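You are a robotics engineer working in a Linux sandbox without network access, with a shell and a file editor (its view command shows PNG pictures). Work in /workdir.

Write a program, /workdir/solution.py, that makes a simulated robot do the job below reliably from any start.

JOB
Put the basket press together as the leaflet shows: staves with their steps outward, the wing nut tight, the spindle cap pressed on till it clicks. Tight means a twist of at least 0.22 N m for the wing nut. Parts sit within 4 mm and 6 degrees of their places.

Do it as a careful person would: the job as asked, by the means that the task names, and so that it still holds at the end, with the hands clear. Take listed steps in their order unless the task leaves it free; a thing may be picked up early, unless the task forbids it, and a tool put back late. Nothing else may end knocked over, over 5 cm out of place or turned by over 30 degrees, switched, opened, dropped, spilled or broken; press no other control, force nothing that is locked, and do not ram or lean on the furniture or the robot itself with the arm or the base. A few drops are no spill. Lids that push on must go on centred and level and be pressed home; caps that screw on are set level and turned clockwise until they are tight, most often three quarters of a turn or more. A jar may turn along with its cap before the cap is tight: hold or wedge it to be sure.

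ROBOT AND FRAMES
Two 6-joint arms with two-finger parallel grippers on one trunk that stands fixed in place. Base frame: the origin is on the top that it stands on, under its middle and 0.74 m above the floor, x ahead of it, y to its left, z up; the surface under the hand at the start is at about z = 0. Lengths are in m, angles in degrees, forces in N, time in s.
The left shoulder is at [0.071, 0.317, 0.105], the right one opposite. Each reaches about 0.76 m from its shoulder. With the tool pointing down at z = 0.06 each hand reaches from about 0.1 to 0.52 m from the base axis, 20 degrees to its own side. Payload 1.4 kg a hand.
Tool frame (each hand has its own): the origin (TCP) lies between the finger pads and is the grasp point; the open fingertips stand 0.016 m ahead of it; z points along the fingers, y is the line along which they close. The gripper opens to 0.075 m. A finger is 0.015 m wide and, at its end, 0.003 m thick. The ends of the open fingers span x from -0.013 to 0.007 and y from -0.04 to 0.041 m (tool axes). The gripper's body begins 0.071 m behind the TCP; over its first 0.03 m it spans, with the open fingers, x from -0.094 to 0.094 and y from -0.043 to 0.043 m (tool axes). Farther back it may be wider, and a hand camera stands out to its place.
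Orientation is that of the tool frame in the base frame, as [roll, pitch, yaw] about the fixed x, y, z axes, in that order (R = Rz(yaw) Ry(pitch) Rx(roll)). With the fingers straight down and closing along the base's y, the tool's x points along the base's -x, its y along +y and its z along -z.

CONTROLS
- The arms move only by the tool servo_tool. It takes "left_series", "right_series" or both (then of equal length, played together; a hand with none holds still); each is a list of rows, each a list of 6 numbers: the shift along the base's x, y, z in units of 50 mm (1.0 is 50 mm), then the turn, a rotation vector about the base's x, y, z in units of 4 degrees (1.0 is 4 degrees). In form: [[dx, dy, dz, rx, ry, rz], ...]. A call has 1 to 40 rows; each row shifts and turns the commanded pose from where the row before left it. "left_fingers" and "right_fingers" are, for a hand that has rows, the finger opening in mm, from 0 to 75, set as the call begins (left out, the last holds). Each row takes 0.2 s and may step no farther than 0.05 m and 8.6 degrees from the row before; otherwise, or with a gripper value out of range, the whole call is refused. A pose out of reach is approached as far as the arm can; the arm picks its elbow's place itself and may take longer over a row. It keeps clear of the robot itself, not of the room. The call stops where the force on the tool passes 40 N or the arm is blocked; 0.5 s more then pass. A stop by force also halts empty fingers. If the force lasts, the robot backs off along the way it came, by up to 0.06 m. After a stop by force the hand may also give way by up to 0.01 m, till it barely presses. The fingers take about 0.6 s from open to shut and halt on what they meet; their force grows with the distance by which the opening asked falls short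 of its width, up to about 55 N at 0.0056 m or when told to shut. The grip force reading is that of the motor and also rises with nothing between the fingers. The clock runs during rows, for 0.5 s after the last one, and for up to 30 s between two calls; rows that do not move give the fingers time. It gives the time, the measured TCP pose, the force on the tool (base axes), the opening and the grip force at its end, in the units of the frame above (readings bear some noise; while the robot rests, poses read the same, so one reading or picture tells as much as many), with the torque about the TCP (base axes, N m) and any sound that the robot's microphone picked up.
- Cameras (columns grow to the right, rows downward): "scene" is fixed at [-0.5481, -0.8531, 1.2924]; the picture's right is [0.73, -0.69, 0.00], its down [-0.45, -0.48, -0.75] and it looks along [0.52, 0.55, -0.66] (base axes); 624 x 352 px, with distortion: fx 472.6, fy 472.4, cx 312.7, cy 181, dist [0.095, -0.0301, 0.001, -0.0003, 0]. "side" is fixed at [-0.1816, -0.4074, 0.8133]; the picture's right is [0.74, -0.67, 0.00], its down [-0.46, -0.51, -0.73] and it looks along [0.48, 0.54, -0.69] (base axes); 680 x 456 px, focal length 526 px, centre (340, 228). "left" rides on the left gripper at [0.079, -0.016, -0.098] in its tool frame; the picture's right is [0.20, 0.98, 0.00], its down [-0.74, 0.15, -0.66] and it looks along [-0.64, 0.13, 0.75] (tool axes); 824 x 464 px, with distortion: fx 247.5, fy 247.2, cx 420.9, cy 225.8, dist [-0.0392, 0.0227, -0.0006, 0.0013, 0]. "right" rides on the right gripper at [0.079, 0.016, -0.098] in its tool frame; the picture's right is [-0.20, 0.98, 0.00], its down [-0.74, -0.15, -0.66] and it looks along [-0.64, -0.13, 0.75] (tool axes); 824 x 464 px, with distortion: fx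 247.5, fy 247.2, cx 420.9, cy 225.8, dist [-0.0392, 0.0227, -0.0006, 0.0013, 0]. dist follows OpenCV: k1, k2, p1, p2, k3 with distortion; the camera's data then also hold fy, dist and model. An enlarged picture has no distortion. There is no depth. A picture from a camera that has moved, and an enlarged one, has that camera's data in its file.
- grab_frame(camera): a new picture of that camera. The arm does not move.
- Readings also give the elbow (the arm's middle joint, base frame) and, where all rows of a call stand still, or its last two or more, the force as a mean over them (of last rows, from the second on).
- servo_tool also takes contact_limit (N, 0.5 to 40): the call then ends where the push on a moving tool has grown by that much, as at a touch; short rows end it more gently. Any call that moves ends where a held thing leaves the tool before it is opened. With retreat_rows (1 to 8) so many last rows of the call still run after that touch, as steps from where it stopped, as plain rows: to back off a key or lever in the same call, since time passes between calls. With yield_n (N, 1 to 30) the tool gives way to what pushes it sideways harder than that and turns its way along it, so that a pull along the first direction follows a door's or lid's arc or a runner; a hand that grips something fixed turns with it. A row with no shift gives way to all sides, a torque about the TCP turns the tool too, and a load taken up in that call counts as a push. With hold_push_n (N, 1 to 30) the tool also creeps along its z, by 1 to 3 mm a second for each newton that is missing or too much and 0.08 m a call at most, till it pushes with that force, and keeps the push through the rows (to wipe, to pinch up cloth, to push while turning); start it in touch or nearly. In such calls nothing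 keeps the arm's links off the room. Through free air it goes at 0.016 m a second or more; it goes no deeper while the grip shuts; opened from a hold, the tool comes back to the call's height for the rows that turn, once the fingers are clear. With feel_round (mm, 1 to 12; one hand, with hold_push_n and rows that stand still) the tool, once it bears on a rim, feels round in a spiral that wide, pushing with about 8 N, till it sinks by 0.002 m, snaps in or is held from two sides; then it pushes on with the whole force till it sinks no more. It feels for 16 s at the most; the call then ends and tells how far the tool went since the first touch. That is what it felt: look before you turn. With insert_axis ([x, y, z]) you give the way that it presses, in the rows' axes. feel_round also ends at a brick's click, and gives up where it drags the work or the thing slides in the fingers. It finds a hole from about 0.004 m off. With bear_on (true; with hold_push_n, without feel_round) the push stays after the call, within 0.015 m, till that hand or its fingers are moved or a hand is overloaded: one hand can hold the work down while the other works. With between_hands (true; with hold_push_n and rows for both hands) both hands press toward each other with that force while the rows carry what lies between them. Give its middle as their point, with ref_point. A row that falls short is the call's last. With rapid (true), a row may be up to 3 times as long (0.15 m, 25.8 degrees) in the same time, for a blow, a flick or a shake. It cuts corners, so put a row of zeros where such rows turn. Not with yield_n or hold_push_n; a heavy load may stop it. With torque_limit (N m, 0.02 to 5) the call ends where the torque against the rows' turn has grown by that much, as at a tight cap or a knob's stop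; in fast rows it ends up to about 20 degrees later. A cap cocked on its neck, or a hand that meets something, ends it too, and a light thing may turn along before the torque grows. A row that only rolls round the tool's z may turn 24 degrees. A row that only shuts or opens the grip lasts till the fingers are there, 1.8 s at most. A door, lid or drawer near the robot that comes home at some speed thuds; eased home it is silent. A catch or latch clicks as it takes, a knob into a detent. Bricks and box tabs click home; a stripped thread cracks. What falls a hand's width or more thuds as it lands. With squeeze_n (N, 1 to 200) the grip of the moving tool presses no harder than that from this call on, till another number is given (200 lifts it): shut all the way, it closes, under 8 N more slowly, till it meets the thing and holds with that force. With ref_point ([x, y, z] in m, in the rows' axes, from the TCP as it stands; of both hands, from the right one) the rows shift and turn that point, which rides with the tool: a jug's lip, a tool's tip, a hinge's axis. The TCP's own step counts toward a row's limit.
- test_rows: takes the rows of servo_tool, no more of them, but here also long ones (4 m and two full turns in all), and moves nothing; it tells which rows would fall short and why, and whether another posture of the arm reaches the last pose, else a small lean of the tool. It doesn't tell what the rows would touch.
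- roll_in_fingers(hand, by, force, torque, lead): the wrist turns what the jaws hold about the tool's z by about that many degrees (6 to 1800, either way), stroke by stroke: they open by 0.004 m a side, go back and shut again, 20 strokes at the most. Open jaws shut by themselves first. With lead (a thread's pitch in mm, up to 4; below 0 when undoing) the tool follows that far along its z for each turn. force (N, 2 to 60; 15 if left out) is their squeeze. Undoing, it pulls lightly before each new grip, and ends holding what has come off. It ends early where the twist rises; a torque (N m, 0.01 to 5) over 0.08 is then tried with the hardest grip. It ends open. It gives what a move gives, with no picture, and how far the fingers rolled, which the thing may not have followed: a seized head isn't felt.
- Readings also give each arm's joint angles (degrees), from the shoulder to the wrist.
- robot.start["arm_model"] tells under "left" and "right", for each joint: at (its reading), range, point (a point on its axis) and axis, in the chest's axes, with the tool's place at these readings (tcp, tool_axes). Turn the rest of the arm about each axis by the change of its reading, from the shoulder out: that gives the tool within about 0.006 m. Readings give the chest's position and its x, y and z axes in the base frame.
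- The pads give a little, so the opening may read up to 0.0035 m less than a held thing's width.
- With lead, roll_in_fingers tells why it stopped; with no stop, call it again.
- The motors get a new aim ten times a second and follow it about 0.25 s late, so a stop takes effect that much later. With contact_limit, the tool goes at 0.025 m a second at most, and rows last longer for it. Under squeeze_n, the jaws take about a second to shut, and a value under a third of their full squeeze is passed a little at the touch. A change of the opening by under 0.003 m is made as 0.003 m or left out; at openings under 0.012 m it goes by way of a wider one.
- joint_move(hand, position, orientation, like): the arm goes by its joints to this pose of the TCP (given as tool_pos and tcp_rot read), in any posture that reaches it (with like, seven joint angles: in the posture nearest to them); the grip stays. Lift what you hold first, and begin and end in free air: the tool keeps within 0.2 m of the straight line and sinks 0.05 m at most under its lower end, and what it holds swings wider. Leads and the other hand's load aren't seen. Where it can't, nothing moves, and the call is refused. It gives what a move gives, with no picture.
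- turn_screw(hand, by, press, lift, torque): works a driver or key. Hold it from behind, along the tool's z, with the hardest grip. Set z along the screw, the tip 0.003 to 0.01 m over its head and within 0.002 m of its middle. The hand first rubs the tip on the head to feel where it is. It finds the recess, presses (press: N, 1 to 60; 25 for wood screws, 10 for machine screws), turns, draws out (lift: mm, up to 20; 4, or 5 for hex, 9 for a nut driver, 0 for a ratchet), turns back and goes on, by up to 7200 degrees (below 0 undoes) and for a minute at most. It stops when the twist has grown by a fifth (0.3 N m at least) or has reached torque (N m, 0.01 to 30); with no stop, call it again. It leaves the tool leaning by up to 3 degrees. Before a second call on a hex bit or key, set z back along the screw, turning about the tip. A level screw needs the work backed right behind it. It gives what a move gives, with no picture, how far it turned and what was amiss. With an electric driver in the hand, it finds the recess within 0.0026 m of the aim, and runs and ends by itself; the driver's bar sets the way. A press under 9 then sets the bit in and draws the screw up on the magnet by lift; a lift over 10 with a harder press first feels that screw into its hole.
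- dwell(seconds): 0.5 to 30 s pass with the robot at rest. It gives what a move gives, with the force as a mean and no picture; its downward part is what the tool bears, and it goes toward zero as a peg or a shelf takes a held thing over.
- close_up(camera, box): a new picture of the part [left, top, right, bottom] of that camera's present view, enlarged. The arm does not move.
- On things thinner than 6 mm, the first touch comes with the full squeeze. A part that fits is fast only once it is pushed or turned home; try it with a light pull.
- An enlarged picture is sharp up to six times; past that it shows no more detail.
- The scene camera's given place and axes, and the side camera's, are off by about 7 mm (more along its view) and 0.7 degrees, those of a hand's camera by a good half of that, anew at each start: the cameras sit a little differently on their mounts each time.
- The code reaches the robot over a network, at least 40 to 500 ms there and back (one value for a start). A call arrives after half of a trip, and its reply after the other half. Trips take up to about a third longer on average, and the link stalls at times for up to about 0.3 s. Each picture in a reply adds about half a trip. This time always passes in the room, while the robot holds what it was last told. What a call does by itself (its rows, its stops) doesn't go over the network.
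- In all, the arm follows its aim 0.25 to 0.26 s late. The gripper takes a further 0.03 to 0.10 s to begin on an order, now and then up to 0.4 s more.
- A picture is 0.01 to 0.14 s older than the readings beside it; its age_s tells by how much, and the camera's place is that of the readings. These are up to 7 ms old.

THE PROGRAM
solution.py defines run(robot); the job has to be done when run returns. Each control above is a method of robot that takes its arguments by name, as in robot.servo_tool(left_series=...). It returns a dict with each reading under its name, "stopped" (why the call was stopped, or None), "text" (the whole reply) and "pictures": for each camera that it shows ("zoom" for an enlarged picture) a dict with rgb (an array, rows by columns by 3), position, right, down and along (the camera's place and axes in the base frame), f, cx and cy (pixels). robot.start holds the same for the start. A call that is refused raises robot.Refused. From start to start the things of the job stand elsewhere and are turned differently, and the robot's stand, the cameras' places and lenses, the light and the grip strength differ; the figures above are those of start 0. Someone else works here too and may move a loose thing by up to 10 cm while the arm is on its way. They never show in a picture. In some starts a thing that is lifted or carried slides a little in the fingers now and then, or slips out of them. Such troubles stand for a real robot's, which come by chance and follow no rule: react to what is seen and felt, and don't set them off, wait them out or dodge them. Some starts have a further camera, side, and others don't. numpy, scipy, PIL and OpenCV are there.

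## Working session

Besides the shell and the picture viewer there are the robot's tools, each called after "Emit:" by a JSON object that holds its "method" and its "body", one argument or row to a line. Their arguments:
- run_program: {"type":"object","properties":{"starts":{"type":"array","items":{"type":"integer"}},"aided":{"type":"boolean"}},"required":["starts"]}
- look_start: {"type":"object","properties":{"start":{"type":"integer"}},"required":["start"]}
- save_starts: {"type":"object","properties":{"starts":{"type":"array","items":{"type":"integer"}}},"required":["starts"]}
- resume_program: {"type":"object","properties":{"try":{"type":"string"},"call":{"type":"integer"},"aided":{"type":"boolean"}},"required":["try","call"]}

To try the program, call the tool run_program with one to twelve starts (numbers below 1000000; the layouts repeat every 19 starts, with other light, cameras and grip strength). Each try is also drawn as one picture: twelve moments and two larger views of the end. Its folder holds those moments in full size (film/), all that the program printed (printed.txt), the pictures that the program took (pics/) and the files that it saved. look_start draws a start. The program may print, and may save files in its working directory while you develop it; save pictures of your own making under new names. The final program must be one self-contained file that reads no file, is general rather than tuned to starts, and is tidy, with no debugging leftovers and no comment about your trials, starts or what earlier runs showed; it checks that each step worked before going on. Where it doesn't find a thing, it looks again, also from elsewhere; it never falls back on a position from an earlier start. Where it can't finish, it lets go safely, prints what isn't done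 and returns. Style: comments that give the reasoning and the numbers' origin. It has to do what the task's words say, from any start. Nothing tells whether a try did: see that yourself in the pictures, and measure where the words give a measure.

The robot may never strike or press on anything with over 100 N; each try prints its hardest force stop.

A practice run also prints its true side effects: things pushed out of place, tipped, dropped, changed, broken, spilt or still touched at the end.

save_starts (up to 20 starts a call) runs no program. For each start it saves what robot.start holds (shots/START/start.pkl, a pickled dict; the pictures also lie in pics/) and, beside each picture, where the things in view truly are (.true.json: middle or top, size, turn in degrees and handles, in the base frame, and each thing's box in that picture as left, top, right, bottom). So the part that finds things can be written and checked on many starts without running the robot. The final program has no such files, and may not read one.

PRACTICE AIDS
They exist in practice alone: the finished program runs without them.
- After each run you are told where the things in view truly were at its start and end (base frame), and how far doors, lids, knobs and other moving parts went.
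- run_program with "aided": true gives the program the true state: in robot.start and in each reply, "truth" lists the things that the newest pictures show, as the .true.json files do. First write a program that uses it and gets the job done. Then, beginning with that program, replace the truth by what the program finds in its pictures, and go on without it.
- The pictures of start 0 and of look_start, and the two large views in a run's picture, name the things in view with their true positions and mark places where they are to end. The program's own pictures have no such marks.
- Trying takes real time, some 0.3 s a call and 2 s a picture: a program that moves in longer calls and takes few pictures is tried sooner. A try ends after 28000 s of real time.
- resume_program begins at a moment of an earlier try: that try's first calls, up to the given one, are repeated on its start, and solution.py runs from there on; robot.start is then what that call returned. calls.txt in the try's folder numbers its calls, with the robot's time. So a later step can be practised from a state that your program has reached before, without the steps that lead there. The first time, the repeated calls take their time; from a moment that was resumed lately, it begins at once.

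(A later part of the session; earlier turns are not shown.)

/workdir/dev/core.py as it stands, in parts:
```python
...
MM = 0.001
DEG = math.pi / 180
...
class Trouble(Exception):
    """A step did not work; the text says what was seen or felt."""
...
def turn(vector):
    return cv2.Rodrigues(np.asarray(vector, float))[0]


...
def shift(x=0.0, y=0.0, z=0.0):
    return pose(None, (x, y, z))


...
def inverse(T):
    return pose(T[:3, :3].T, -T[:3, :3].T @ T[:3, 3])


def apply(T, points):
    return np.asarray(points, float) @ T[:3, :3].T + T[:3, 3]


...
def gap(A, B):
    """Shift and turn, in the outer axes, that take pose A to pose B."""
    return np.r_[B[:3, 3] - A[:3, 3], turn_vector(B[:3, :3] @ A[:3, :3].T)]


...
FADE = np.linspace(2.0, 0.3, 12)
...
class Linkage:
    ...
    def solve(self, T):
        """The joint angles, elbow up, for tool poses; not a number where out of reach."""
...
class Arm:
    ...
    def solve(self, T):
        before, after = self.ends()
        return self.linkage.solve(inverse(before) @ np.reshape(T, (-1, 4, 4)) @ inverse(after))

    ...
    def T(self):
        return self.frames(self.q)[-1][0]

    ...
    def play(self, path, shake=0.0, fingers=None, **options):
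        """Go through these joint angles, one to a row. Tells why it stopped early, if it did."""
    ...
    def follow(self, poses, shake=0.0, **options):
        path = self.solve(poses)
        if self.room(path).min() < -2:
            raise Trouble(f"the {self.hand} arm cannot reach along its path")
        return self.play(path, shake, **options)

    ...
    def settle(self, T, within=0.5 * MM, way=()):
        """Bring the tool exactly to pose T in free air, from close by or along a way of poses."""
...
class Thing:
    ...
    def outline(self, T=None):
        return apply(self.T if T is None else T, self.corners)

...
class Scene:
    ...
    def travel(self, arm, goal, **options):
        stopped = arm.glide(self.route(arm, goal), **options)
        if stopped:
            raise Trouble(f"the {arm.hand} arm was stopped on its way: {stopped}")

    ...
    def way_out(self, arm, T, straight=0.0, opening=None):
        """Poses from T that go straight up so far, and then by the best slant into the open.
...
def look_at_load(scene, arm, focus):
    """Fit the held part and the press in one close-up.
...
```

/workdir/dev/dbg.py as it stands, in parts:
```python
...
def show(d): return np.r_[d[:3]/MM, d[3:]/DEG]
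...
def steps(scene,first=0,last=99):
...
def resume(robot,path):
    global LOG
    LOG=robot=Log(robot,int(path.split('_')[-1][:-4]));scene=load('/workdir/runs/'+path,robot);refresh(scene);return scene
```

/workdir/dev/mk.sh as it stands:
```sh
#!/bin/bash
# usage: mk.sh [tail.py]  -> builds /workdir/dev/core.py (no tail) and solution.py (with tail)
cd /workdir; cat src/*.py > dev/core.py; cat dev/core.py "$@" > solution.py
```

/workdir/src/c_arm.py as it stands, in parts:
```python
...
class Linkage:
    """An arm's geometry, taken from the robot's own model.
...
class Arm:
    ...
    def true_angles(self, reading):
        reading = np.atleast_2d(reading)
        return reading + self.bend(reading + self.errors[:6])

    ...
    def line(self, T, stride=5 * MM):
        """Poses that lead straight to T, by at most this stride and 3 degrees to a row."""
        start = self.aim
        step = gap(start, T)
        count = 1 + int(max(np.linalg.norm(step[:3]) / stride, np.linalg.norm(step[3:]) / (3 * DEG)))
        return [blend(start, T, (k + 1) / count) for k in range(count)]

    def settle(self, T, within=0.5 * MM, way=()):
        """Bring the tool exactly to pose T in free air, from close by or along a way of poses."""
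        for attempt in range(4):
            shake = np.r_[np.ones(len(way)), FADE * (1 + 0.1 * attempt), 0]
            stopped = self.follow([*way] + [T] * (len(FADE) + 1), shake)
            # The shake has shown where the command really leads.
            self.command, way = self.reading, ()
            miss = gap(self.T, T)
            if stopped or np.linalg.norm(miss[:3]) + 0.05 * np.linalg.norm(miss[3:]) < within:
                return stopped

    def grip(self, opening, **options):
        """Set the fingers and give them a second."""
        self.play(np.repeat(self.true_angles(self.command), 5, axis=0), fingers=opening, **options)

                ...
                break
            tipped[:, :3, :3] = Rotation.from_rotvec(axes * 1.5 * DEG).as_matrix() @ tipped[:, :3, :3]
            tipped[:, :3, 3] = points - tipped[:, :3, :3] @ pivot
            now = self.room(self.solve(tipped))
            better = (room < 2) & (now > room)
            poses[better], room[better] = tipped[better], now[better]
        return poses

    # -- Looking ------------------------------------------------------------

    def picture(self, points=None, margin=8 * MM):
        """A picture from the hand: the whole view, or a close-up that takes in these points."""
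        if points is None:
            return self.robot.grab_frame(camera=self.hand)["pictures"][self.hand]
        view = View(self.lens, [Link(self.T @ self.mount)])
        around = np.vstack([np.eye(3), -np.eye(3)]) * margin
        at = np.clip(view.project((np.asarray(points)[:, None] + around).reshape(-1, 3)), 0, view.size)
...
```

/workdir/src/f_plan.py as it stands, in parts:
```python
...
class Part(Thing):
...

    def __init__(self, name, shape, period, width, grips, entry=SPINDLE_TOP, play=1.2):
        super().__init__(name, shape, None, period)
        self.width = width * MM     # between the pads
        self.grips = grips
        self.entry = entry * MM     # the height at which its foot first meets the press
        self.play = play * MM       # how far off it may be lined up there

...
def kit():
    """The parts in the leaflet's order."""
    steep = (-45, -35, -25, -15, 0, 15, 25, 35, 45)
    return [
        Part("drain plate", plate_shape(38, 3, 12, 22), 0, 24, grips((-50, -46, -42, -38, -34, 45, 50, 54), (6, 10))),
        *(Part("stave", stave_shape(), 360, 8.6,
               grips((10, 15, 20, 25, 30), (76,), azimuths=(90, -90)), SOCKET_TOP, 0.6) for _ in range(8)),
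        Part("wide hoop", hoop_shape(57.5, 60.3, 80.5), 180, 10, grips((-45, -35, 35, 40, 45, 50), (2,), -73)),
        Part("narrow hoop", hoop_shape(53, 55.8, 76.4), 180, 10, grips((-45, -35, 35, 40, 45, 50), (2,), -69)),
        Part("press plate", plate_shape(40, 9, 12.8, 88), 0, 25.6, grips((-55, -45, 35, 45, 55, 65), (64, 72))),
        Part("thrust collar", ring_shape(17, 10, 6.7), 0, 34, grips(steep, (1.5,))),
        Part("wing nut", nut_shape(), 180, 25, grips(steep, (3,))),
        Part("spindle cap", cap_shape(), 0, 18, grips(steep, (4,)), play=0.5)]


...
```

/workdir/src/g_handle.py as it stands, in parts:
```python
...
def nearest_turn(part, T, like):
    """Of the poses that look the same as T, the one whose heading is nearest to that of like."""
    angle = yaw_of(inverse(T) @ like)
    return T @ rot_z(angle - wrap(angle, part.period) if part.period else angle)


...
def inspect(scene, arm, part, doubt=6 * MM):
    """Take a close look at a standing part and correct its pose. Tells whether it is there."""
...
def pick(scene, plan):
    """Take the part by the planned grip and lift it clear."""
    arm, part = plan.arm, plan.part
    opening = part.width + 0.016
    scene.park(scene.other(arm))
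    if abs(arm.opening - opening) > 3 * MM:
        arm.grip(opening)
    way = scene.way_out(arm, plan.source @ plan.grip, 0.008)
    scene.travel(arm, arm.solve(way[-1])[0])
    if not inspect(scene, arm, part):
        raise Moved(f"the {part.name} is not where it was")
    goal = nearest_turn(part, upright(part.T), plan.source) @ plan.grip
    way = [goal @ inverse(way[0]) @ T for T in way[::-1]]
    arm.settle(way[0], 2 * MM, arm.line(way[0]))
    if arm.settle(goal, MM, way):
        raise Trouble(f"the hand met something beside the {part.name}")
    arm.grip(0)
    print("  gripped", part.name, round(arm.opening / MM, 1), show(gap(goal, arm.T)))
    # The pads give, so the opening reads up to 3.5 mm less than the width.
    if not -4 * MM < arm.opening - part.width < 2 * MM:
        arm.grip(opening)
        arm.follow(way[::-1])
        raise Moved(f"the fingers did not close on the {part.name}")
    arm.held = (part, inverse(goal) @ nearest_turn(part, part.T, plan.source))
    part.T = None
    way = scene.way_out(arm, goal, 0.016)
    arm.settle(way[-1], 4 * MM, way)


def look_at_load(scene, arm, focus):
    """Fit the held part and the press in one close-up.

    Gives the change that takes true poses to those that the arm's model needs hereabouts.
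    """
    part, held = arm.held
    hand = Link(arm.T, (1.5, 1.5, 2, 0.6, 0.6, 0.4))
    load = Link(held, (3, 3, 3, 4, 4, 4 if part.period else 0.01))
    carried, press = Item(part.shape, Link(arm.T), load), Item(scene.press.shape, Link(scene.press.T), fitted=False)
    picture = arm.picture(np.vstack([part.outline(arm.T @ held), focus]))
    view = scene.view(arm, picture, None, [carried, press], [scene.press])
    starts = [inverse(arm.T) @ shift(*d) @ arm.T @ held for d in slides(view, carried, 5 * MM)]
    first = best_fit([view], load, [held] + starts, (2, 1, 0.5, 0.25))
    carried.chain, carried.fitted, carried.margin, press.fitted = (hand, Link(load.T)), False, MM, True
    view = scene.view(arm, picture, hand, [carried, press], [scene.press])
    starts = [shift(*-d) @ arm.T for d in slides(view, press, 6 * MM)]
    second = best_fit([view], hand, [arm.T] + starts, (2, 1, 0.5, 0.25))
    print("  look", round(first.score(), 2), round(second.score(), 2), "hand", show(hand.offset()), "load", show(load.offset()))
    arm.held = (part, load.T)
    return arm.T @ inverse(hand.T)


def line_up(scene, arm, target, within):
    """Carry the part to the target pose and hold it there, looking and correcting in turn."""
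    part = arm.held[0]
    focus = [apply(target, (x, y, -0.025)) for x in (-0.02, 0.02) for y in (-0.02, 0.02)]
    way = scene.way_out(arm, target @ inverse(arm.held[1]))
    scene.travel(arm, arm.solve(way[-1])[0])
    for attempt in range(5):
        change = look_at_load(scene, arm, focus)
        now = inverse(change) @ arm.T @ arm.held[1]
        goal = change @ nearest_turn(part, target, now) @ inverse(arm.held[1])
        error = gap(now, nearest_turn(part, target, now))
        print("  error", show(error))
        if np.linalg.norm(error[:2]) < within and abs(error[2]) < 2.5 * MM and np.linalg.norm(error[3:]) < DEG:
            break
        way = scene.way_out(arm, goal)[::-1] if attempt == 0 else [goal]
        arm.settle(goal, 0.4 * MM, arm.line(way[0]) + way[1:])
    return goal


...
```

Emit:
{"method": "resume_program", "body": {
  "try": "016_start0",
  "call": 151
}}

```text
start 0: the program ran to its end; ended at 833 s after 141 calls; force stops 0; side effects: pressoir stave3 is still touched; picture: runs/018_start0/film.png
truly, at the start (base frame, m): drain plate middle [0.245, -0.156, 0.011], turned -74.0 degrees; beech stave middle [0.415, 0.46, 0.053], turned 80.0 degrees; beech stave middle [0.405, 0.399, 0.053], turned 80.0 degrees; beech stave middle [0.394, 0.337, 0.053], turned 80.0 degrees; beech stave middle [0.384, 0.276, 0.053], turned 80.0 degrees; beech stave middle [0.491, 0.447, 0.053], turned -100.0 degrees; beech stave middle [0.48, 0.386, 0.053], turned -100.0 degrees; beech stave middle [0.47, 0.325, 0.053], turned -100.0 degrees; beech stave middle [0.46, 0.264, 0.053], turned -100.0 degrees; wide hoop middle [0.225, 0.007, 0.007], turned -78.0 degrees; narrow hoop middle [0.404, -0.023, 0.007], turned -82.0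 degrees; press plate middle [0.478, -0.221, 0.044], turned -120.0 degrees; thrust collar middle [0.322, 0.299, 0.005], turned -67.0 degrees; wing nut middle [0.24, 0.42, 0.013], turned -96.0 degrees; spindle cap middle [0.337, 0.44, 0.011], turned -69.0 degrees; tea light middle [0.41, -0.59, 0.028], turned 114.0 degrees
truly, at the end (base frame, m): drain plate middle [0.35, 0.15, 0.047], turned 89.0 degrees; beech stave middle [0.415, 0.46, 0.053], turned 80.0 degrees; beech stave middle [0.405, 0.399, 0.053], turned 80.0 degrees; beech stave middle [0.385, 0.188, 0.088], turned -45.0 degrees; beech stave middle [0.384, 0.276, 0.053], turned 80.0 degrees; beech stave middle [0.491, 0.447, 0.053], turned -100.0 degrees; beech stave middle [0.48, 0.386, 0.053], turned -100.0 degrees; beech stave middle [0.47, 0.325, 0.053], turned -100.0 degrees; beech stave middle [0.46, 0.264, 0.053], turned -100.0 degrees; wide hoop middle [0.225, 0.007, 0.007], turned -78.0 degrees; narrow hoop middle [0.404, -0.023, 0.007], turned -82.0 degrees; press plate middle [0.478, -0.221, 0.044], turned -120.0 degrees; thrust collar middle [0.322, 0.299, 0.005], turned -67.0 degrees; wing nut middle [0.24, 0.42, 0.013], turned -96.0 degrees; spindle cap middle [0.337, 0.44, 0.011], turned -69.0 degrees; stave holder middle [0.437, 0.362, 0.01], turned -100.0 degrees
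w the measured one
  [246] text: the left tool went since the first touch: [0.005, 0.0003, -0.016]
  [246] text: stopped in row 5 (left hand): it sank and bears again, or is held from two sides; the commanded pose is now the measured one
  result [ 10.42  -1.73 -19.77  -0.41  -2.75   0.03] [ 0.2  0.4 -1.4] 677.5
  look 0.59 0.63 hand [-0.72  1.52 -1.49 -0.23  0.23 -0.14] load [ 0.53 -3.62  0.86 -1.08 -0.3  -0.61]
   sits [ 12.83 -15.31   1.62  -3.21  -2.06  -0.54]
  out [10.43 -2.29  1.49 -0.57 -2.89  0.03] [ 0.4  0.2 -0.5]
== trial f (0, -2.5) 687.8
  look 0.61 0.61 hand [-0.81  1.17 -1.63 -0.2   0.24 -0.02] load [ 0.47 -2.41 -0.36 -3.43 -0.59  0.04]
   at [ 12.61 -18.44   2.88  -6.84  -2.68  -0.66]
  look 0.65 0.62 hand [-0.48  1.71 -1.8  -0.3   0.23 -0.18] load [ 0.02  0.1   0.2  -0.18 -0.06 -0.09]
   at [-0.02 -1.94 -0.59 -0.1   0.12  0.11]
  look 0.64 0.62 hand [-1.21  0.62 -1.32 -0.14  0.23  0.05] load [-0.02  0.07  0.16 -0.14  0.    0.01]
   at [-0.91 -2.29 -0.4  -0.03  0.05 -0.1 ]
  [266] stopped: stopped in row 5 (left hand): it sank and bears again, or is held from two sides; the commanded pose is now the measured one
  [266] text: the left tool went since the first touch: [-0.0002, 0.0, -0.0147]
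  [266] text: stopped in row 5 (left hand): it sank and bears again, or is held from two sides; the commanded pose is now the measured one
  result [ -2.09   0.69 -19.61   0.1   -0.18   0.06] [-0.5  0.   0.7] 737.7
  look 0.71 0.63 hand [-0.87  1.74 -1.54 -0.23  0.14 -0.14] load [-0.26  0.54  0.14  0.18  0.15 -0.04]
   sits [ 0.08  0.12  0.57  0.04 -0.03  0.23]
  out [-2.32  0.76  2.71  0.09 -0.18  0.16] [ 0.4  1.5 -0.1]
== trial f (-2.5, 2.5) 751.2
  look 0.64 0.62 hand [-0.96  1.37 -1.72 -0.23  0.23 -0.05] load [ 0.19  0.01 -0.18  0.29 -0.09 -0.01]
   at [-0.17  0.5   2.9   0.41 -0.15  0.25]
  look 0.65 0.62 hand [-1.04  0.95 -1.43 -0.24  0.28 -0.07] load [ 0.08 -0.01  0.06 -0.08 -0.07 -0.01]
   at [-3.03  2.83 -0.55 -0.02  0.09  0.03]
  look 0.65 0.62 hand [-0.95  1.21 -1.69 -0.3   0.18 -0.11] load [ 0.02  0.    0.03 -0.06 -0.02  0.09]
   at [-2.17  1.23  0.16 -0.37  0.1   0.02]
  [287] text: the left tool went since the first touch: [-0.0001, -0.0004, -0.0008]
  result [  2.76   1.78 -20.65  -3.47  -5.27  -0.85] [-0.7 -0.9  7.8] 815.7
  look 0.65 0.64 hand [-2.33 -0.62 -1.23  0.24 -0.12  0.03] load [-0.6   9.    0.74  5.66  0.36  0.58]
   sits [ 0.19 -0.42  0.63 -0.73 -0.92 -0.66]
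  out [ -1.27   4.41 -13.99  -2.02  -2.4   -0.58] [  7.6  -4.6 -16.5]
```

```bash
cd /workdir; grep -v "look\|stopped:" runs/018_start0/printed.txt | cut -c1-170
```

```text
== trial d (0, 0) 0
   at [-1.26 -1.26 -0.97 -0.13 -0.21 -0.04]
   at [ 1.58 -0.66  0.51 -0.25  0.09  0.13]
   at [ 0.31  1.84 -1.23  0.25 -0.01 -0.08]
  down 12.0 [ 0.18  0.35  0.05  0.09 -0.04  0.06] [ 0.2 -0.1  0. ]
  down 24.0 [-0.5  -0.16  4.47 -0.02 -0.37  0.06] [-0.9 -0.2  2.1]
  down 28.0 [-0.56  0.59  8.57 -0.19 -0.64  0.2 ] [-1.2  0.2  3.6]
  result [ -0.56   0.59 -19.43  -0.19  -0.64   0.2 ] [-1.2  0.2  3.6] 432.0
   sits [ 0.04  0.12  0.79 -0.85 -0.23 -0.05]
  out [-0.72  0.35  3.44 -0.35 -0.78  0.4 ] [ 0.1  0.5 -0.8]
== trial d (1.2, 0) 449.1
   at [ 0.11 -0.36  3.22 -0.54 -0.24  0.32]
   at [ 1.12 -0.38 -0.3  -0.23  0.1  -0.19]
  down 12.0 [ 0.42 -0.31  8.29 -0.37 -1.    0.06] [-0.3 -0.3  1.9]
  result [ 0.42 -0.31 -3.71 -0.37 -1.    0.06] [-0.3 -0.3  1.9] 467.6
   sits [ 2.64 -1.57 16.63 -0.89 -0.51  0.16]
  out [ 0.68  0.33  2.48 -0.43 -0.94  0.21] [ 0.3 -0.1 -0.1]
== trial d (0, 1.2) 484.5
   at [ 2.96 -1.33  2.32 -0.72 -0.44  0.25]
   at [-1.61  0.44  0.64 -0.25 -0.03 -0.12]
   at [ 0.59  0.68  2.06 -0.13 -0.03  0.15]
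  down 12.0 [ 0.13 -0.08  0.68 -0.15 -0.18  0.15] [-1.7 -0.9 -0.2]
  down 24.0 [ 0.08 -0.29  4.69 -0.38 -0.52  0.09] [-0.7 -0.7 -0.5]
  down 28.0 [-0.    0.15  8.43 -0.52 -0.66  0.08] [-1.1 -0.1  2.7]
  result [ -0.     0.15 -19.57  -0.52  -0.66   0.08] [-1.1 -0.1  2.7] 535.9
   sits [ 0.14  0.24  0.74 -0.95 -0.05  0.03]
  out [-0.86  1.21  1.78 -0.55 -0.47 -0.02] [ 0.5 -1.2 -0.8]
== trial d (-1.2, -1.2) 553.0
   at [ 0.48  1.69  1.7  -0.54  0.03  0.04]
   at [-0.02 -0.93  0.37  0.06 -0.13 -0.09]
   at [-0.81 -3.25  2.06 -0.35 -0.08 -0.07]
  down 12.0 [ 0.61 -1.11  8.12 -0.64 -1.04  0.27] [0.  0.6 3.6]
  result [ 0.61 -1.11 -3.88 -0.64 -1.04  0.27] [0.  0.6 3.6] 599.6
   sits [-0.28 -4.09 16.29 -1.22 -0.36  0.36]
  out [ 0.96 -2.05  2.57 -0.73 -1.23  0.12] [-0.5  0.1  0.2]
== trial f (0, 0) 616.4
   at [-0.53 -5.63  2.63 -1.32 -0.52  0.2 ]
   at [ 0.05 -0.22 -0.12 -0.02 -0.01 -0.02]
  [238] text: the left tool went since the first touch: [-0.0002, -0.0001, -0.0009]
  result [ -0.15   2.79 -21.03  -4.06  -5.13  -0.89] [-1.7 -1.   6.9] 653.0
   sits [ 0.26 -1.77  0.74 -1.57 -0.64 -1.05]
  out [ 0.26  3.33  1.13 -3.85 -4.93 -0.58] [0.  0.5 0.3]
== trial f (2.5, 0) 669.9
   at [ 2.71 -0.4   1.02 -0.54 -0.19  0.04]
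  [246] text: the left tool went since the first touch: [0.005, 0.0003, -0.016]
  [246] text: stopped in row 5 (left hand): it sank and bears again, or is held from two sides; the commanded pose is now the measured one
  result [ 10.42  -1.73 -19.77  -0.41  -2.75   0.03] [ 0.2  0.4 -1.4] 677.5
   sits [ 12.83 -15.31   1.62  -3.21  -2.06  -0.54]
  out [10.43 -2.29  1.49 -0.57 -2.89  0.03] [ 0.4  0.2 -0.5]
== trial f (0, -2.5) 687.8
   at [ 12.61 -18.44   2.88  -6.84  -2.68  -0.66]
   at [-0.02 -1.94 -0.59 -0.1   0.12  0.11]
   at [-0.91 -2.29 -0.4  -0.03  0.05 -0.1 ]
  [266] text: the left tool went since the first touch: [-0.0002, 0.0, -0.0147]
  [266] text: stopped in row 5 (left hand): it sank and bears again, or is held from two sides; the commanded pose is now the measured one
  result [ -2.09   0.69 -19.61   0.1   -0.18   0.06] [-0.5  0.   0.7] 737.7
   sits [ 0.08  0.12  0.57  0.04 -0.03  0.23]
  out [-2.32  0.76  2.71  0.09 -0.18  0.16] [ 0.4  1.5 -0.1]
== trial f (-2.5, 2.5) 751.2
   at [-0.17  0.5   2.9   0.41 -0.15  0.25]
   at [-3.03  2.83 -0.55 -0.02  0.09  0.03]
   at [-2.17  1.23  0.16 -0.37  0.1   0.02]
  [287] text: the left tool went since the first touch: [-0.0001, -0.0004, -0.0008]
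  result [  2.76   1.78 -20.65  -3.47  -5.27  -0.85] [-0.7 -0.9  7.8] 815.7
   sits [ 0.19 -0.42  0.63 -0.73 -0.92 -0.66]
  out [ -1.27   4.41 -13.99  -2.02  -2.4   -0.58] [  7.6  -4.6 -16.5]
```

```bash
cd /workdir; cat > dev/e12.py <<'E'
def run(robot):
    scene=resume(robot,'016_start0/state_hover_151.pkl')
    arm,R=scene.left,scene.right;plan=scene.plan;part=plan.part
    hover=shift(z=part.entry+4*MM-plan.seat[2,3])@plan.seat
    focus = [apply(hover, (x, y, -0.025)) for x in (-0.02, 0.02) for y in (-0.02, 0.02)]
    look_at_load(scene,arm,focus);held=arm.held
    T0=shift(z=.006)@arm.T;arm.settle(T0);q0=arm.solve(T0)[0]
    globals()['print']=lambda *a,**k: None if a and a[0]=='  look' else __builtins__['print'](*a,**k) if isinstance(__builtins__,dict) else __builtins__.print(*a,**k)
    def obs(tag):
        ch=look_at_load(scene,arm,focus);arm.held=held
        a=show(gap(T0@held[1],arm.T@held[1]))[:3];b=show(gap(T0@held[1],inverse(ch)@arm.T@held[1]))[:3]
        print(tag,'dq',(arm.q-q0)/DEG,'read',a,'cam-read',b-a)
    pats={'A':np.r_[FADE,0],'B':np.r_[np.linspace(1.8,.5,24),0],'C':np.r_[np.linspace(3,.8,12),0],'D':np.r_[np.linspace(3,.8,30),0]}
    for name,p in pats.items():
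        for k in range(5):
            arm.play([q0]*len(p),p);obs(name)
    p=pats['A']
    for k in range(6):
        arm.follow([shift(x=.5*MM*k)@T0]*len(p),p);obs(f'x{k}')
    # rows held twice
    for k in range(4):
        sw=np.repeat(FADE*(-1.)**np.arange(12),2)*(-1.)**np.arange(24)
        arm.play([q0]*25,np.r_[sw,0]);obs('E')
E
dev/mk.sh dev/dbg.py dev/e12.py
```

```text
(no output)
```

Emit:
{"method": "resume_program", "body": {
  "try": "016_start0",
  "call": 151
}}

```text
start 0: the program ran to its end; ended at 562 s after 63 calls; force stops 0; side effects: pressoir stave3 is still touched; picture: runs/019_start0/film.png
truly, at the start (base frame, m): drain plate middle [0.245, -0.156, 0.011], turned -74.0 degrees; beech stave middle [0.415, 0.46, 0.053], turned 80.0 degrees; beech stave middle [0.405, 0.399, 0.053], turned 80.0 degrees; beech stave middle [0.394, 0.337, 0.053], turned 80.0 degrees; beech stave middle [0.384, 0.276, 0.053], turned 80.0 degrees; beech stave middle [0.491, 0.447, 0.053], turned -100.0 degrees; beech stave middle [0.48, 0.386, 0.053], turned -100.0 degrees; beech stave middle [0.47, 0.325, 0.053], turned -100.0 degrees; beech stave middle [0.46, 0.264, 0.053], turned -100.0 degrees; wide hoop middle [0.225, 0.007, 0.007], turned -78.0 degrees; narrow hoop middle [0.404, -0.023, 0.007], turned -82.0 degrees; press plate middle [0.478, -0.221, 0.044], turned -120.0 degrees; thrust collar middle [0.322, 0.299, 0.005], turned -67.0 degrees; wing nut middle [0.24, 0.42, 0.013], turned -96.0 degrees; spindle cap middle [0.337, 0.44, 0.011], turned -69.0 degrees; tea light middle [0.41, -0.59, 0.028], turned 114.0 degrees
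truly, at the end (base frame, m): drain plate middle [0.35, 0.15, 0.047], turned 89.0 degrees; beech stave middle [0.415, 0.46, 0.053], turned 80.0 degrees; beech stave middle [0.405, 0.399, 0.053], turned 80.0 degrees; beech stave middle [0.387, 0.181, 0.108], turned -45.0 degrees; beech stave middle [0.384, 0.276, 0.053], turned 80.0 degrees; beech stave middle [0.491, 0.447, 0.053], turned -100.0 degrees; beech stave middle [0.48, 0.386, 0.053], turned -100.0 degrees; beech stave middle [0.47, 0.325, 0.053], turned -100.0 degrees; beech stave middle [0.46, 0.264, 0.053], turned -100.0 degrees; wide hoop middle [0.225, 0.007, 0.007], turned -78.0 degrees; narrow hoop middle [0.404, -0.023, 0.007], turned -82.0 degrees; press plate middle [0.478, -0.221, 0.044], turned -120.0 degrees; thrust collar middle [0.322, 0.299, 0.005], turned -67.0 degrees; wing nut middle [0.24, 0.42, 0.013], turned -96.0 degrees; spindle cap middle [0.337, 0.44, 0.011], turned -69.0 degrees; stave holder middle [0.437, 0.362, 0.01], turned -100.0 degrees
ead [-0.57 -1.25 -0.82] cam-read [0.94 1.28 1.96]
A dq [-0.21  0.12 -0.05  0.11 -0.07 -0.32] read [-1.17 -1.09 -0.57] cam-read [0.91 0.88 2.01]
B dq [-0.26  0.08  0.15 -0.17 -0.11 -0.13] read [-0.49 -1.24 -1.12] cam-read [1.26 1.65 2.06]
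B dq [-0.16  0.08  0.21 -0.21  0.15 -0.04] read [-0.7  -1.61 -1.33] cam-read [1.13 1.35 1.99]
B dq [-0.26  0.01  0.24 -0.23 -0.15 -0.23] read [-0.67 -1.14 -1.21] cam-read [0.77 1.07 1.72]
B dq [-0.28 -0.03  0.4  -0.32 -0.12 -0.15] read [-0.99 -1.23 -1.71] cam-read [0.68 0.65 1.72]
B dq [-0.27 -0.01  0.25 -0.42 -0.11 -0.19] read [ 0.32 -1.62 -0.84] cam-read [0.53 0.51 1.94]
C dq [-0.44 -0.07  0.43 -0.52 -0.27 -0.43] read [-0.52 -2.14 -1.45] cam-read [0.84 0.96 1.91]
C dq [-0.27 -0.19  0.55 -0.54  0.11 -0.19] read [-0.81 -2.27 -1.23] cam-read [0.8  0.88 1.95]
C dq [-0.32 -0.21  0.27 -0.2  -0.21 -0.49] read [-1.16 -1.46 -0.15] cam-read [0.83 0.92 1.92]
C dq [-0.57 -0.11  0.28 -0.6  -0.15 -0.34] read [ 0.41 -3.66 -0.15] cam-read [0.66 0.98 1.83]
C dq [-0.28 -0.21  0.21 -0.35 -0.2  -0.33] read [ 0.26 -1.43  0.43] cam-read [0.51 0.57 1.79]
D dq [-0.42 -0.29  0.53 -0.67 -0.13 -0.47] read [-0.22 -2.78 -0.44] cam-read [1.09 1.65 1.83]
D dq [-0.25 -0.06  0.21 -0.3  -0.06 -0.26] read [-0.18 -1.69 -0.45] cam-read [0.72 0.42 2.  ]
D dq [-0.47 -0.18  0.34 -0.37 -0.14 -0.46] read [-1.05 -2.73 -0.42] cam-read [1.18 1.09 1.79]
D dq [-0.29 -0.15  0.38 -0.58  0.01 -0.34] read [ 0.2  -2.56 -0.48] cam-read [0.63 0.75 1.96]
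D dq [-0.36 -0.14  0.47 -0.67 -0.19 -0.49] read [ 0.2  -2.28 -0.99] cam-read [1.03 1.5  1.99]
x0 dq [-0.39 -0.18  0.39 -0.52 -0.11 -0.51] read [-0.42 -2.65 -0.49] cam-read [0.71 1.02 1.93]
x1 dq [-0.29 -0.07  0.39 -0.68  0.02 -0.51] read [ 0.39 -2.89 -0.9 ] cam-read [0.58 0.74 1.88]
x2 dq [-0.47  0.02  0.33 -0.69 -0.19 -0.5 ] read [ 0.64 -3.15 -1.1 ] cam-read [0.92 1.09 2.06]
x3 dq [-0.21  0.13  0.09 -0.46  0.01 -0.42] read [ 0.9  -2.37 -0.65] cam-read [0.6  0.86 1.81]
x4 dq [-0.19  0.15  0.01 -0.48  0.07 -0.42] read [ 1.41 -2.61 -0.22] cam-read [1.14 1.36 1.92]
x5 dq [-0.12  0.23  0.13 -0.61 -0.05 -0.17] read [ 2.05 -1.49 -1.24] cam-read [0.78 0.72 2.02]
E dq [-0.3  -0.52  0.69 -0.57  0.15 -0.35] read [-1.4  -2.68 -0.03] cam-read [1.12 1.61 1.81]
E dq [-0.43 -0.28  0.37 -0.38 -0.09 -0.27] read [-0.83 -2.52  0.02] cam-read [0.83 0.95 1.89]
E dq [-0.33 -0.25  0.54 -0.5  -0.13 -0.43] read [-0.99 -1.88 -1.02] cam-read [0.77 0.81 1.71]
E dq [-0.44 -0.09  0.15 -0.41  0.04 -0.29] read [ 0.02 -3.5   0.21] cam-read [0.51 0.4  1.75]
```

```bash
cd /workdir; cat runs/019_start0/printed.txt
```

```text
  look 0.64 0.61 hand [-1.24  0.77 -1.72 -0.26  0.16 -0.03] load [-1.45 -0.83 -0.85 -0.09 -0.12  0.06]
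A dq [-0.01 -0.06  0.2   0.04  0.14 -0.15] read [-1.61 -0.4  -0.75] cam-read [0.99 1.16 1.51]
A dq [-0.   -0.01  0.18 -0.15  0.06 -0.26] read [-0.5  -0.48 -0.71] cam-read [0.92 1.41 1.85]
A dq [-0.17  0.28 -0.26  0.01  0.07 -0.23] read [ 0.3  -1.89 -0.14] cam-read [0.95 1.34 2.  ]
A dq [-0.23  0.08  0.09 -0.13 -0.12 -0.37] read [-0.57 -1.25 -0.82] cam-read [0.94 1.28 1.96]
A dq [-0.21  0.12 -0.05  0.11 -0.07 -0.32] read [-1.17 -1.09 -0.57] cam-read [0.91 0.88 2.01]
B dq [-0.26  0.08  0.15 -0.17 -0.11 -0.13] read [-0.49 -1.24 -1.12] cam-read [1.26 1.65 2.06]
B dq [-0.16  0.08  0.21 -0.21  0.15 -0.04] read [-0.7  -1.61 -1.33] cam-read [1.13 1.35 1.99]
B dq [-0.26  0.01  0.24 -0.23 -0.15 -0.23] read [-0.67 -1.14 -1.21] cam-read [0.77 1.07 1.72]
B dq [-0.28 -0.03  0.4  -0.32 -0.12 -0.15] read [-0.99 -1.23 -1.71] cam-read [0.68 0.65 1.72]
B dq [-0.27 -0.01  0.25 -0.42 -0.11 -0.19] read [ 0.32 -1.62 -0.84] cam-read [0.53 0.51 1.94]
C dq [-0.44 -0.07  0.43 -0.52 -0.27 -0.43] read [-0.52 -2.14 -1.45] cam-read [0.84 0.96 1.91]
C dq [-0.27 -0.19  0.55 -0.54  0.11 -0.19] read [-0.81 -2.27 -1.23] cam-read [0.8  0.88 1.95]
C dq [-0.32 -0.21  0.27 -0.2  -0.21 -0.49] read [-1.16 -1.46 -0.15] cam-read [0.83 0.92 1.92]
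C dq [-0.57 -0.11  0.28 -0.6  -0.15 -0.34] read [ 0.41 -3.66 -0.15] cam-read [0.66 0.98 1.83]
C dq [-0.28 -0.21  0.21 -0.35 -0.2  -0.33] read [ 0.26 -1.43  0.43] cam-read [0.51 0.57 1.79]
D dq [-0.42 -0.29  0.53 -0.67 -0.13 -0.47] read [-0.22 -2.78 -0.44] cam-read [1.09 1.65 1.83]
D dq [-0.25 -0.06  0.21 -0.3  -0.06 -0.26] read [-0.18 -1.69 -0.45] cam-read [0.72 0.42 2.  ]
D dq [-0.47 -0.18  0.34 -0.37 -0.14 -0.46] read [-1.05 -2.73 -0.42] cam-read [1.18 1.09 1.79]
D dq [-0.29 -0.15  0.38 -0.58  0.01 -0.34] read [ 0.2  -2.56 -0.48] cam-read [0.63 0.75 1.96]
D dq [-0.36 -0.14  0.47 -0.67 -0.19 -0.49] read [ 0.2  -2.28 -0.99] cam-read [1.03 1.5  1.99]
x0 dq [-0.39 -0.18  0.39 -0.52 -0.11 -0.51] read [-0.42 -2.65 -0.49] cam-read [0.71 1.02 1.93]
x1 dq [-0.29 -0.07  0.39 -0.68  0.02 -0.51] read [ 0.39 -2.89 -0.9 ] cam-read [0.58 0.74 1.88]
x2 dq [-0.47  0.02  0.33 -0.69 -0.19 -0.5 ] read [ 0.64 -3.15 -1.1 ] cam-read [0.92 1.09 2.06]
x3 dq [-0.21  0.13  0.09 -0.46  0.01 -0.42] read [ 0.9  -2.37 -0.65] cam-read [0.6  0.86 1.81]
x4 dq [-0.19  0.15  0.01 -0.48  0.07 -0.42] read [ 1.41 -2.61 -0.22] cam-read [1.14 1.36 1.92]
x5 dq [-0.12  0.23  0.13 -0.61 -0.05 -0.17] read [ 2.05 -1.49 -1.24] cam-read [0.78 0.72 2.02]
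E dq [-0.3  -0.52  0.69 -0.57  0.15 -0.35] read [-1.4  -2.68 -0.03] cam-read [1.12 1.61 1.81]
E dq [-0.43 -0.28  0.37 -0.38 -0.09 -0.27] read [-0.83 -2.52  0.02] cam-read [0.83 0.95 1.89]
E dq [-0.33 -0.25  0.54 -0.5  -0.13 -0.43] read [-0.99 -1.88 -1.02] cam-read [0.77 0.81 1.71]
E dq [-0.44 -0.09  0.15 -0.41  0.04 -0.29] read [ 0.02 -3.5   0.21] cam-read [0.51 0.4  1.75]
```

```bash
cd /workdir; python - <<'E'
s=open('src/c_arm.py').read()
old=s[s.index('    def settle('):s.index('    def grip(')]
new='''    def settle(self, T, within=MM, way=()):
        """Bring the tool to pose T in free air, from close by or along a way of poses."""
        foot = self.held[1] if self.held else np.eye(4)
        for attempt in range(4):
            stopped = self.follow([*way] + [T] * (len(FADE) + 1), np.r_[np.ones(len(way)), FADE, 0])
            # The shake shows where the command really leads, give or take 0.6 mm each time.
            self.command = self.command + (self.reading - self.command) / (1 + attempt / 2)
            miss, way = gap(self.T @ foot, T @ foot), ()
            if stopped or np.linalg.norm(miss[:3]) + 0.03 * np.linalg.norm(miss[3:]) < within:
                return stopped

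'''
s=s.replace(old,new)
s=s.replace('''    # -- Looking ---''','''    def jacobian(self):
        """How the tool shifts and turns, in the base's axes, with each joint."""
        frames = self.frames(self.q)
        axes = np.array([F[0, :3, k] for F, k in zip(frames, Linkage.AXES)])
        return np.c_[np.cross(axes, frames[-1][0, :3, 3] - [F[0, :3, 3] for F in frames[:6]]), axes].T

    # -- Looking ---''')
open('src/c_arm.py','w').write(s)
s=open('src/g_handle.py').read()
old=s[s.index('def line_up'):]
new='''def line_up(scene, arm, target):
    """Hold the part at the target pose, looking and correcting in turn. Gives the tool's pose for it."""
    part = arm.held[0]
    for _ in range(4):
        change = look_at_load(scene, arm, target)
        now = inverse(change) @ arm.T @ arm.held[1]
        goal = change @ nearest_turn(part, target, now) @ inverse(arm.held[1])
        error = gap(now, nearest_turn(part, target, now))
        print("  error", show(error))
        if np.linalg.norm(error[:2]) < part.play and abs(error[2]) < 2 * MM and np.linalg.norm(error[3:]) < DEG:
            break
        way = scene.way_out(arm, goal)[::-1] if np.linalg.norm(error[:3]) > 0.012 else [goal]
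        arm.settle(goal, 1.2 * MM, arm.line(way[0]) + way[1:])
    return goal


def lower(arm, top, depth, push):
    """Go down from pose top, shaking so that nothing sticks. Tells how much of the depth is left."""
    done = 0.0
    while done < depth + push:
        # The command never gets far ahead, so a part that catches is pressed with a few newtons only.
        depths = np.minimum(done + np.minimum(np.arange(1, 8), 4) * 2 * MM, depth + push)
        stopped = arm.follow([shift(z=-d) @ top for d in depths], np.r_[np.ones(6) * 1.2, 0])
        done, sunk = depths[-1], top[2, 3] - arm.T[2, 3]
        print("  down", round(done / MM, 1), show(gap(shift(z=-done) @ top, arm.T)), arm.force)
        if stopped or min(done, depth) - sunk > 3.5 * MM:
            break
    return depth - sunk


def release(scene, arm, seat):
    """Let go, and look at the part on the way up. Tells how far it is from its seat, or None."""
    part = arm.held[0]
    arm.follow([arm.T] * 3, np.r_[1, 1, 0])
    arm.grip(part.width + 0.008)
    arm.held, part.T = None, seat
    way = scene.way_out(arm, arm.T, 0.016)
    arm.follow(way[:6], 1.0)
    found = inspect(scene, arm, part, 3 * MM)
    if way[6:]:
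        arm.follow(way[6:])
    return gap(seat, part.T) if found else None


def insert(scene, plan):
    """Carry the part over its seat and lower it, starting afresh from just above wherever it catches."""
    arm, part = plan.arm, plan.part
    height = part.entry + 3 * MM - plan.seat[2, 3]
    way = scene.way_out(arm, shift(z=height) @ plan.seat @ inverse(arm.held[1]))
    scene.travel(arm, arm.solve(way[-1])[0])
    for _ in range(7):
        top = line_up(scene, arm, shift(z=height) @ plan.seat)
        left = lower(arm, top, height - plan.drop, 0 if plan.drop else 4 * MM)
        print("  left", round(left / MM, 1))
        if left < 3 * MM:
            return
        back = max(height - plan.drop - left - 4 * MM, 0)
        arm.settle(shift(z=-back) @ top, 2 * MM, arm.line(shift(z=-back) @ top))
        height -= back
    raise Trouble(f"the {part.name} does not go down to its seat")


def place(scene, plan):
    insert(scene, plan)
    error = release(scene, plan.arm, plan.seat)
    print("  placed", plan.part.name, None if error is None else show(error))
'''
s=s.replace(old,new)
s=s.replace("def look_at_load(scene, arm, focus):","def look_at_load(scene, arm, target):")
s=s.replace("    picture = arm.picture(np.vstack([part.outline(arm.T @ held), focus]))","    below = [apply(target, (x, y, -0.025)) for x in (-0.02, 0.02) for y in (-0.02, 0.02)]\n    picture = arm.picture(np.vstack([part.outline(arm.T @ held), below]))")
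s=s.replace("way = scene.way_out(arm, goal, 0.016)\n    arm.settle(way[-1], 4 * MM, way)","way = scene.way_out(arm, goal, 0.02)\n    arm.settle(way[-1], 6 * MM, way)").replace("arm.settle(way[0], 2 * MM, arm.line(way[0]))","arm.settle(way[0], 3 * MM, arm.line(way[0]))").replace("if arm.settle(goal, MM, way):","if arm.settle(goal, 1.2 * MM, way):")
open('src/g_handle.py','w').write(s)
s=open('src/f_plan.py').read()
s=s.replace("SOCKET_TOP, 0.6)","SOCKET_TOP, 1.0)").replace("play=1.2","play=1.5")
open('src/f_plan.py','w').write(s)
E
cat > dev/e12.py <<'E'
def run(robot):
    scene=resume(robot,'016_start0/state_hover_151.pkl')
    arm=scene.left;plan=scene.plan
    insert(scene,plan)
    arm.follow([arm.T]*13,np.r_[FADE,0]);q0=arm.true_angles(arm.command)[0]
    D=[]
    for j in range(6):
        for a in (1,-1):
            d=np.zeros(6);d[j]=a*[1.5,1,1.2,3,3,4][j]*DEG
            arm.play([q0+d]*4);tau=arm.jacobian().T@np.r_[arm.force,arm.torque];D.append((arm.command-arm.reading,tau))
        print(j,(D[-2][0]-D[-1][0])/DEG,D[-2][1]-D[-1][1],'K',(D[-2][1]-D[-1][1])[j]/(D[-2][0]-D[-1][0])[j])
        arm.play([q0]*13,np.r_[FADE,0])
    print(release(scene,arm,plan.seat))
    scene.loose.remove(plan.part);scene.seats=[S for S in scene.seats if S is not plan.seat]
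    try: steps(scene,2,13)
    except Trouble: pass
    print('\n'*40)
E
dev/mk.sh dev/dbg.py dev/e12.py
```

```text
(no output)
```

Emit:
{"method": "resume_program", "body": {
  "try": "016_start0",
  "call": 151
}}

```text
start 0: the program ran to its end; ended at 862 s after 199 calls; force stops 0; side effects: none; picture: runs/020_start0/film.png
truly, at the start (base frame, m): drain plate middle [0.245, -0.156, 0.011], turned -74.0 degrees; beech stave middle [0.415, 0.46, 0.053], turned 80.0 degrees; beech stave middle [0.405, 0.399, 0.053], turned 80.0 degrees; beech stave middle [0.394, 0.337, 0.053], turned 80.0 degrees; beech stave middle [0.384, 0.276, 0.053], turned 80.0 degrees; beech stave middle [0.491, 0.447, 0.053], turned -100.0 degrees; beech stave middle [0.48, 0.386, 0.053], turned -100.0 degrees; beech stave middle [0.47, 0.325, 0.053], turned -100.0 degrees; beech stave middle [0.46, 0.264, 0.053], turned -100.0 degrees; wide hoop middle [0.225, 0.007, 0.007], turned -78.0 degrees; narrow hoop middle [0.404, -0.023, 0.007], turned -82.0 degrees; press plate middle [0.478, -0.221, 0.044], turned -120.0 degrees; thrust collar middle [0.322, 0.299, 0.005], turned -67.0 degrees; wing nut middle [0.24, 0.42, 0.013], turned -96.0 degrees; spindle cap middle [0.337, 0.44, 0.011], turned -69.0 degrees; tea light middle [0.41, -0.59, 0.028], turned 114.0 degrees
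truly, at the end (base frame, m): drain plate middle [0.35, 0.15, 0.047], turned 89.0 degrees; beech stave middle [0.313, 0.187, 0.084], turned 45.0 degrees; beech stave middle [0.35, 0.202, 0.084], turned 0.0 degrees; beech stave middle [0.387, 0.187, 0.084], turned -45.0 degrees; beech stave middle [0.402, 0.15, 0.084], turned -89.0 degrees; beech stave middle [0.387, 0.113, 0.083], turned -135.0 degrees; beech stave middle [0.313, 0.113, 0.084], turned 135.0 degrees; beech stave middle [0.35, 0.098, 0.084], turned 180.0 degrees; beech stave middle [0.457, 0.263, 0.054], turned -100.0 degrees; wide hoop middle [0.225, 0.007, 0.007], turned -78.0 degrees; narrow hoop middle [0.404, -0.023, 0.007], turned -82.0 degrees; press plate middle [0.478, -0.221, 0.044], turned -120.0 degrees; thrust collar middle [0.322, 0.299, 0.005], turned -67.0 degrees; wing nut middle [0.24, 0.42, 0.013], turned -96.0 degrees; spindle cap middle [0.337, 0.44, 0.011], turned -69.0 degrees; stave holder middle [0.436, 0.361, 0.01], turned -100.0 degrees
93
  gripped stave 7.2 [ 0.71 -0.55 -0.37 -0.09 -0.06 -0.05]
  look 0.61 0.64 hand [-1.06  1.54 -0.57 -0.35 -0.14 -0.26] load [-1.77 -0.37 -1.63 -0.48 -0.63  0.39]
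  error [-14.7   13.94 -37.15   0.98   0.33  -1.59]
  look 0.66 0.6 hand [-1.27  0.91 -0.59 -0.15  0.15 -0.18] load [-0.04  0.05 -0.32 -0.3   0.02 -0.22]
  error [-0.23  1.28 -0.78  0.09 -0.43  0.5 ]
  look 0.67 0.59 hand [-1.13  0.63 -0.61 -0.11  0.21 -0.12] load [-0.03  0.01  0.06  0.09  0.04 -0.01]
  error [ 0.41  0.01  0.34 -0.23 -0.09 -0.02]
  down 8.0 [ 0.23 -0.68 -0.88 -0.09  0.1  -0.28] [ 0.9 -0.6  0.9]
  down 16.0 [ 0.27  0.05 -0.27 -0.19  0.11 -0.03] [ 0.5 -1.   0.6]
  down 23.0 [-0.71 -0.23  4.4  -0.32 -0.38 -0.16] [-1.3  0.  -0.1]
  left 0.4
  placed stave [-1.04 -2.23 -0.36 -0.17 -0.21 -0.23]
saved s6 296
[296 727s] plan stave left lean 25 strain 1.8 drop 0 yaws 167 -3
  gripped stave 7.2 [-0.42  0.24 -0.56  0.08  0.28  0.08]
  look 0.62 0.56 hand [ 0.14  1.15 -2.77 -0.51  0.18 -0.31] load [-1.39  1.42 -0.54  0.24 -0.46  0.42]
  error [-13.64  12.65 -39.86  -0.14   1.93  -1.49]
  look 0.73 0.61 hand [-0.65  1.17 -2.39 -0.36  0.1  -0.06] load [ 0.14  0.06  0.17 -0.13 -0.12 -0.05]
  error [ 0.81  1.51 -0.96  0.29  0.14  0.67]
  look 0.74 0.61 hand [-0.65  1.27 -2.29 -0.32  0.03 -0.07] load [ 0.01 -0.05 -0.06  0.02  0.   -0.06]
  error [-0.34  0.85  0.13  0.27  0.18  0.08]
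  down 8.0 [ 0.04 -0.14  2.34  0.02 -0.1   0.09] [-0.6 -0.8  0.1]
  down 16.0 [ 0.32  0.25  0.7   0.02 -0.01  0.15] [ 0.3 -0.7 -1.6]
  down 23.0 [-0.09  0.37  4.52 -0.1  -0.28  0.28] [-0.7  0.7 -0.7]
  left 0.5
  placed stave [-2.02 -0.81 -1.05 -0.35  0.09  0.11]
saved s7 324
[324 802s] plan stave left lean 30 strain 2.1 drop 0 yaws -13 -48
  gripped stave 7.2 [ 0.35 -0.1   0.05  0.09 -0.29  0.18]
  look 0.7 0.59 hand [-2.98  0.21 -0.64 -0.04  0.04 -0.31] load [-2.52  0.26 -3.58 -0.23 -0.44  1.  ]
  error [-34.56  55.32  -5.08   2.66   2.92  -1.14]
  look 0.64 0.65 hand [-1.81 -0.18 -0.69 -0.3  -0.24 -0.36] load [ 0.09 -0.09  0.1   0.01 -0.01 -0.55]
  error [ 0.09  0.23  0.78 -0.43  0.1   0.35]
  down 8.0 [ 0.55  0.54 -0.74 -0.04  0.16  0.22] [-1.1  1.  -0.7]
  down 16.0 [ 0.11  0.66  0.16 -0.13 -0.16  0.39] [-0.4  0.9 -1. ]
  down 23.0 [-0.09  0.88  4.49 -0.38 -0.39  0.19] [ 0.5 -0.9  1.6]
  left 0.5
  placed stave [-1.3  -1.71 -0.56  0.76  0.41 -0.24]
saved s8 346
[346 856s] plan stave left lean 20 strain 3.4 drop 0 yaws -13 177
  [350] TROUBLE the stave is not where it was
```

```bash
cd /workdir; grep -v '^$' runs/020_start0/printed.txt | cut -c1-150 | grep -v "look\| down"
```

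```text
  error [ -0.42   2.04 -22.99  -0.01   0.42  -0.05]
  error [-0.2  -0.2  -0.44 -0.04 -0.12 -0.29]
  left 0.6
0 [ 1.14 -0.04  0.01  0.02 -1.84  0.44] [-0.76  0.01 -0.04 -0.09  0.49 -0.05] K -38.27728541648179
1 [ 0.14  1.86  0.1  -0.06  0.06  0.02] [-0.03 -0.22  0.02  0.16  0.01  0.08] K -6.890089409207915
2 [ 0.06 -0.03  1.76  0.45 -0.01 -0.09] [ 0.08 -1.1  -1.63 -0.75  0.04  0.06] K -52.980537886487994
3 [-0.04  0.05 -0.04  5.7   0.03 -0.11] [ 0.67  0.1  -0.73 -0.9  -0.33  0.17] K -9.07333782320401
4 [ 0.03 -0.01 -0.    0.01  5.14  0.01] [ 0.53 -0.01  0.    0.05 -0.39  0.07] K -4.3288314817735145
5 [ 0.04  0.02 -0.02 -0.21 -0.75  4.44] [ 0.2   0.26  0.3   0.15  0.14 -0.48] K -6.2120575656529935
[-0. -0. -0. -0. -0. -0.]
[183 445s] plan stave left lean 30 strain 0.9 drop 0 yaws 167 132
  gripped stave 7.2 [-0.36  0.18 -0.44  0.13  0.22  0.18]
  error [ -4.04  -3.58 -24.88  -0.04   0.86  -0.55]
  error [-0.53  0.99 -0.3   0.19 -0.11  0.02]
  error [ 0.42 -0.47  0.25 -0.27 -0.04  0.26]
  left 0.3
  placed stave [-0.92 -1.17  0.06  0.07 -0.12 -0.12]
saved s3 208
[208 506s] plan stave left lean 30 strain 0.9 drop 0 yaws -13 -138
  gripped stave 7.2 [ 1.63  0.65  2.96  0.06 -0.68  0.2 ]
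  error [  0.24  -6.37 -20.84  -0.75  -0.33  -0.82]
  error [ 0.42 -0.97  0.01 -0.13 -0.08  0.07]
  error [ 0.2   0.21 -0.12  0.13  0.21  0.03]
  left 16.4
  error [-1.03  0.57  0.29 -0.09 -0.02  0.04]
  error [ 0.48  0.41  0.68 -0.06 -0.03  0.03]
  left 14.6
  error [ 0.37  0.08 -0.88 -0.14  0.07  0.2 ]
  left 16.2
  error [-0.84  0.28  0.5   0.    0.02 -0.07]
  left 0.6
  placed stave [-2.15 -1.93 -0.07 -0.3   0.02 -0.21]
saved s4 249
[249 611s] plan stave left lean 30 strain 1.2 drop 0 yaws 167 87
  gripped stave 7.2 [ 0.07 -0.25 -0.38  0.27  0.1  -0.07]
  error [ -0.6  -29.3  -42.44  -0.48  -0.95  -1.43]
  error [ 0.25 -0.11 -0.73  0.21 -0.09 -0.04]
  left 0.3
  placed stave [-0.52 -1.59 -0.55  0.1  -0.27 -0.11]
saved s5 270
[270 662s] plan stave left lean 30 strain 1.3 drop 0 yaws -13 -93
  gripped stave 7.2 [ 0.71 -0.55 -0.37 -0.09 -0.06 -0.05]
  error [-14.7   13.94 -37.15   0.98   0.33  -1.59]
  error [-0.23  1.28 -0.78  0.09 -0.43  0.5 ]
  error [ 0.41  0.01  0.34 -0.23 -0.09 -0.02]
  left 0.4
  placed stave [-1.04 -2.23 -0.36 -0.17 -0.21 -0.23]
saved s6 296
[296 727s] plan stave left lean 25 strain 1.8 drop 0 yaws 167 -3
  gripped stave 7.2 [-0.42  0.24 -0.56  0.08  0.28  0.08]
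  error [-13.64  12.65 -39.86  -0.14   1.93  -1.49]
  error [ 0.81  1.51 -0.96  0.29  0.14  0.67]
  error [-0.34  0.85  0.13  0.27  0.18  0.08]
  left 0.5
  placed stave [-2.02 -0.81 -1.05 -0.35  0.09  0.11]
saved s7 324
[324 802s] plan stave left lean 30 strain 2.1 drop 0 yaws -13 -48
  gripped stave 7.2 [ 0.35 -0.1   0.05  0.09 -0.29  0.18]
  error [-34.56  55.32  -5.08   2.66   2.92  -1.14]
  error [ 0.09  0.23  0.78 -0.43  0.1   0.35]
  left 0.5
  placed stave [-1.3  -1.71 -0.56  0.76  0.41 -0.24]
saved s8 346
[346 856s] plan stave left lean 20 strain 3.4 drop 0 yaws -13 177
  [350] TROUBLE the stave is not where it was
```

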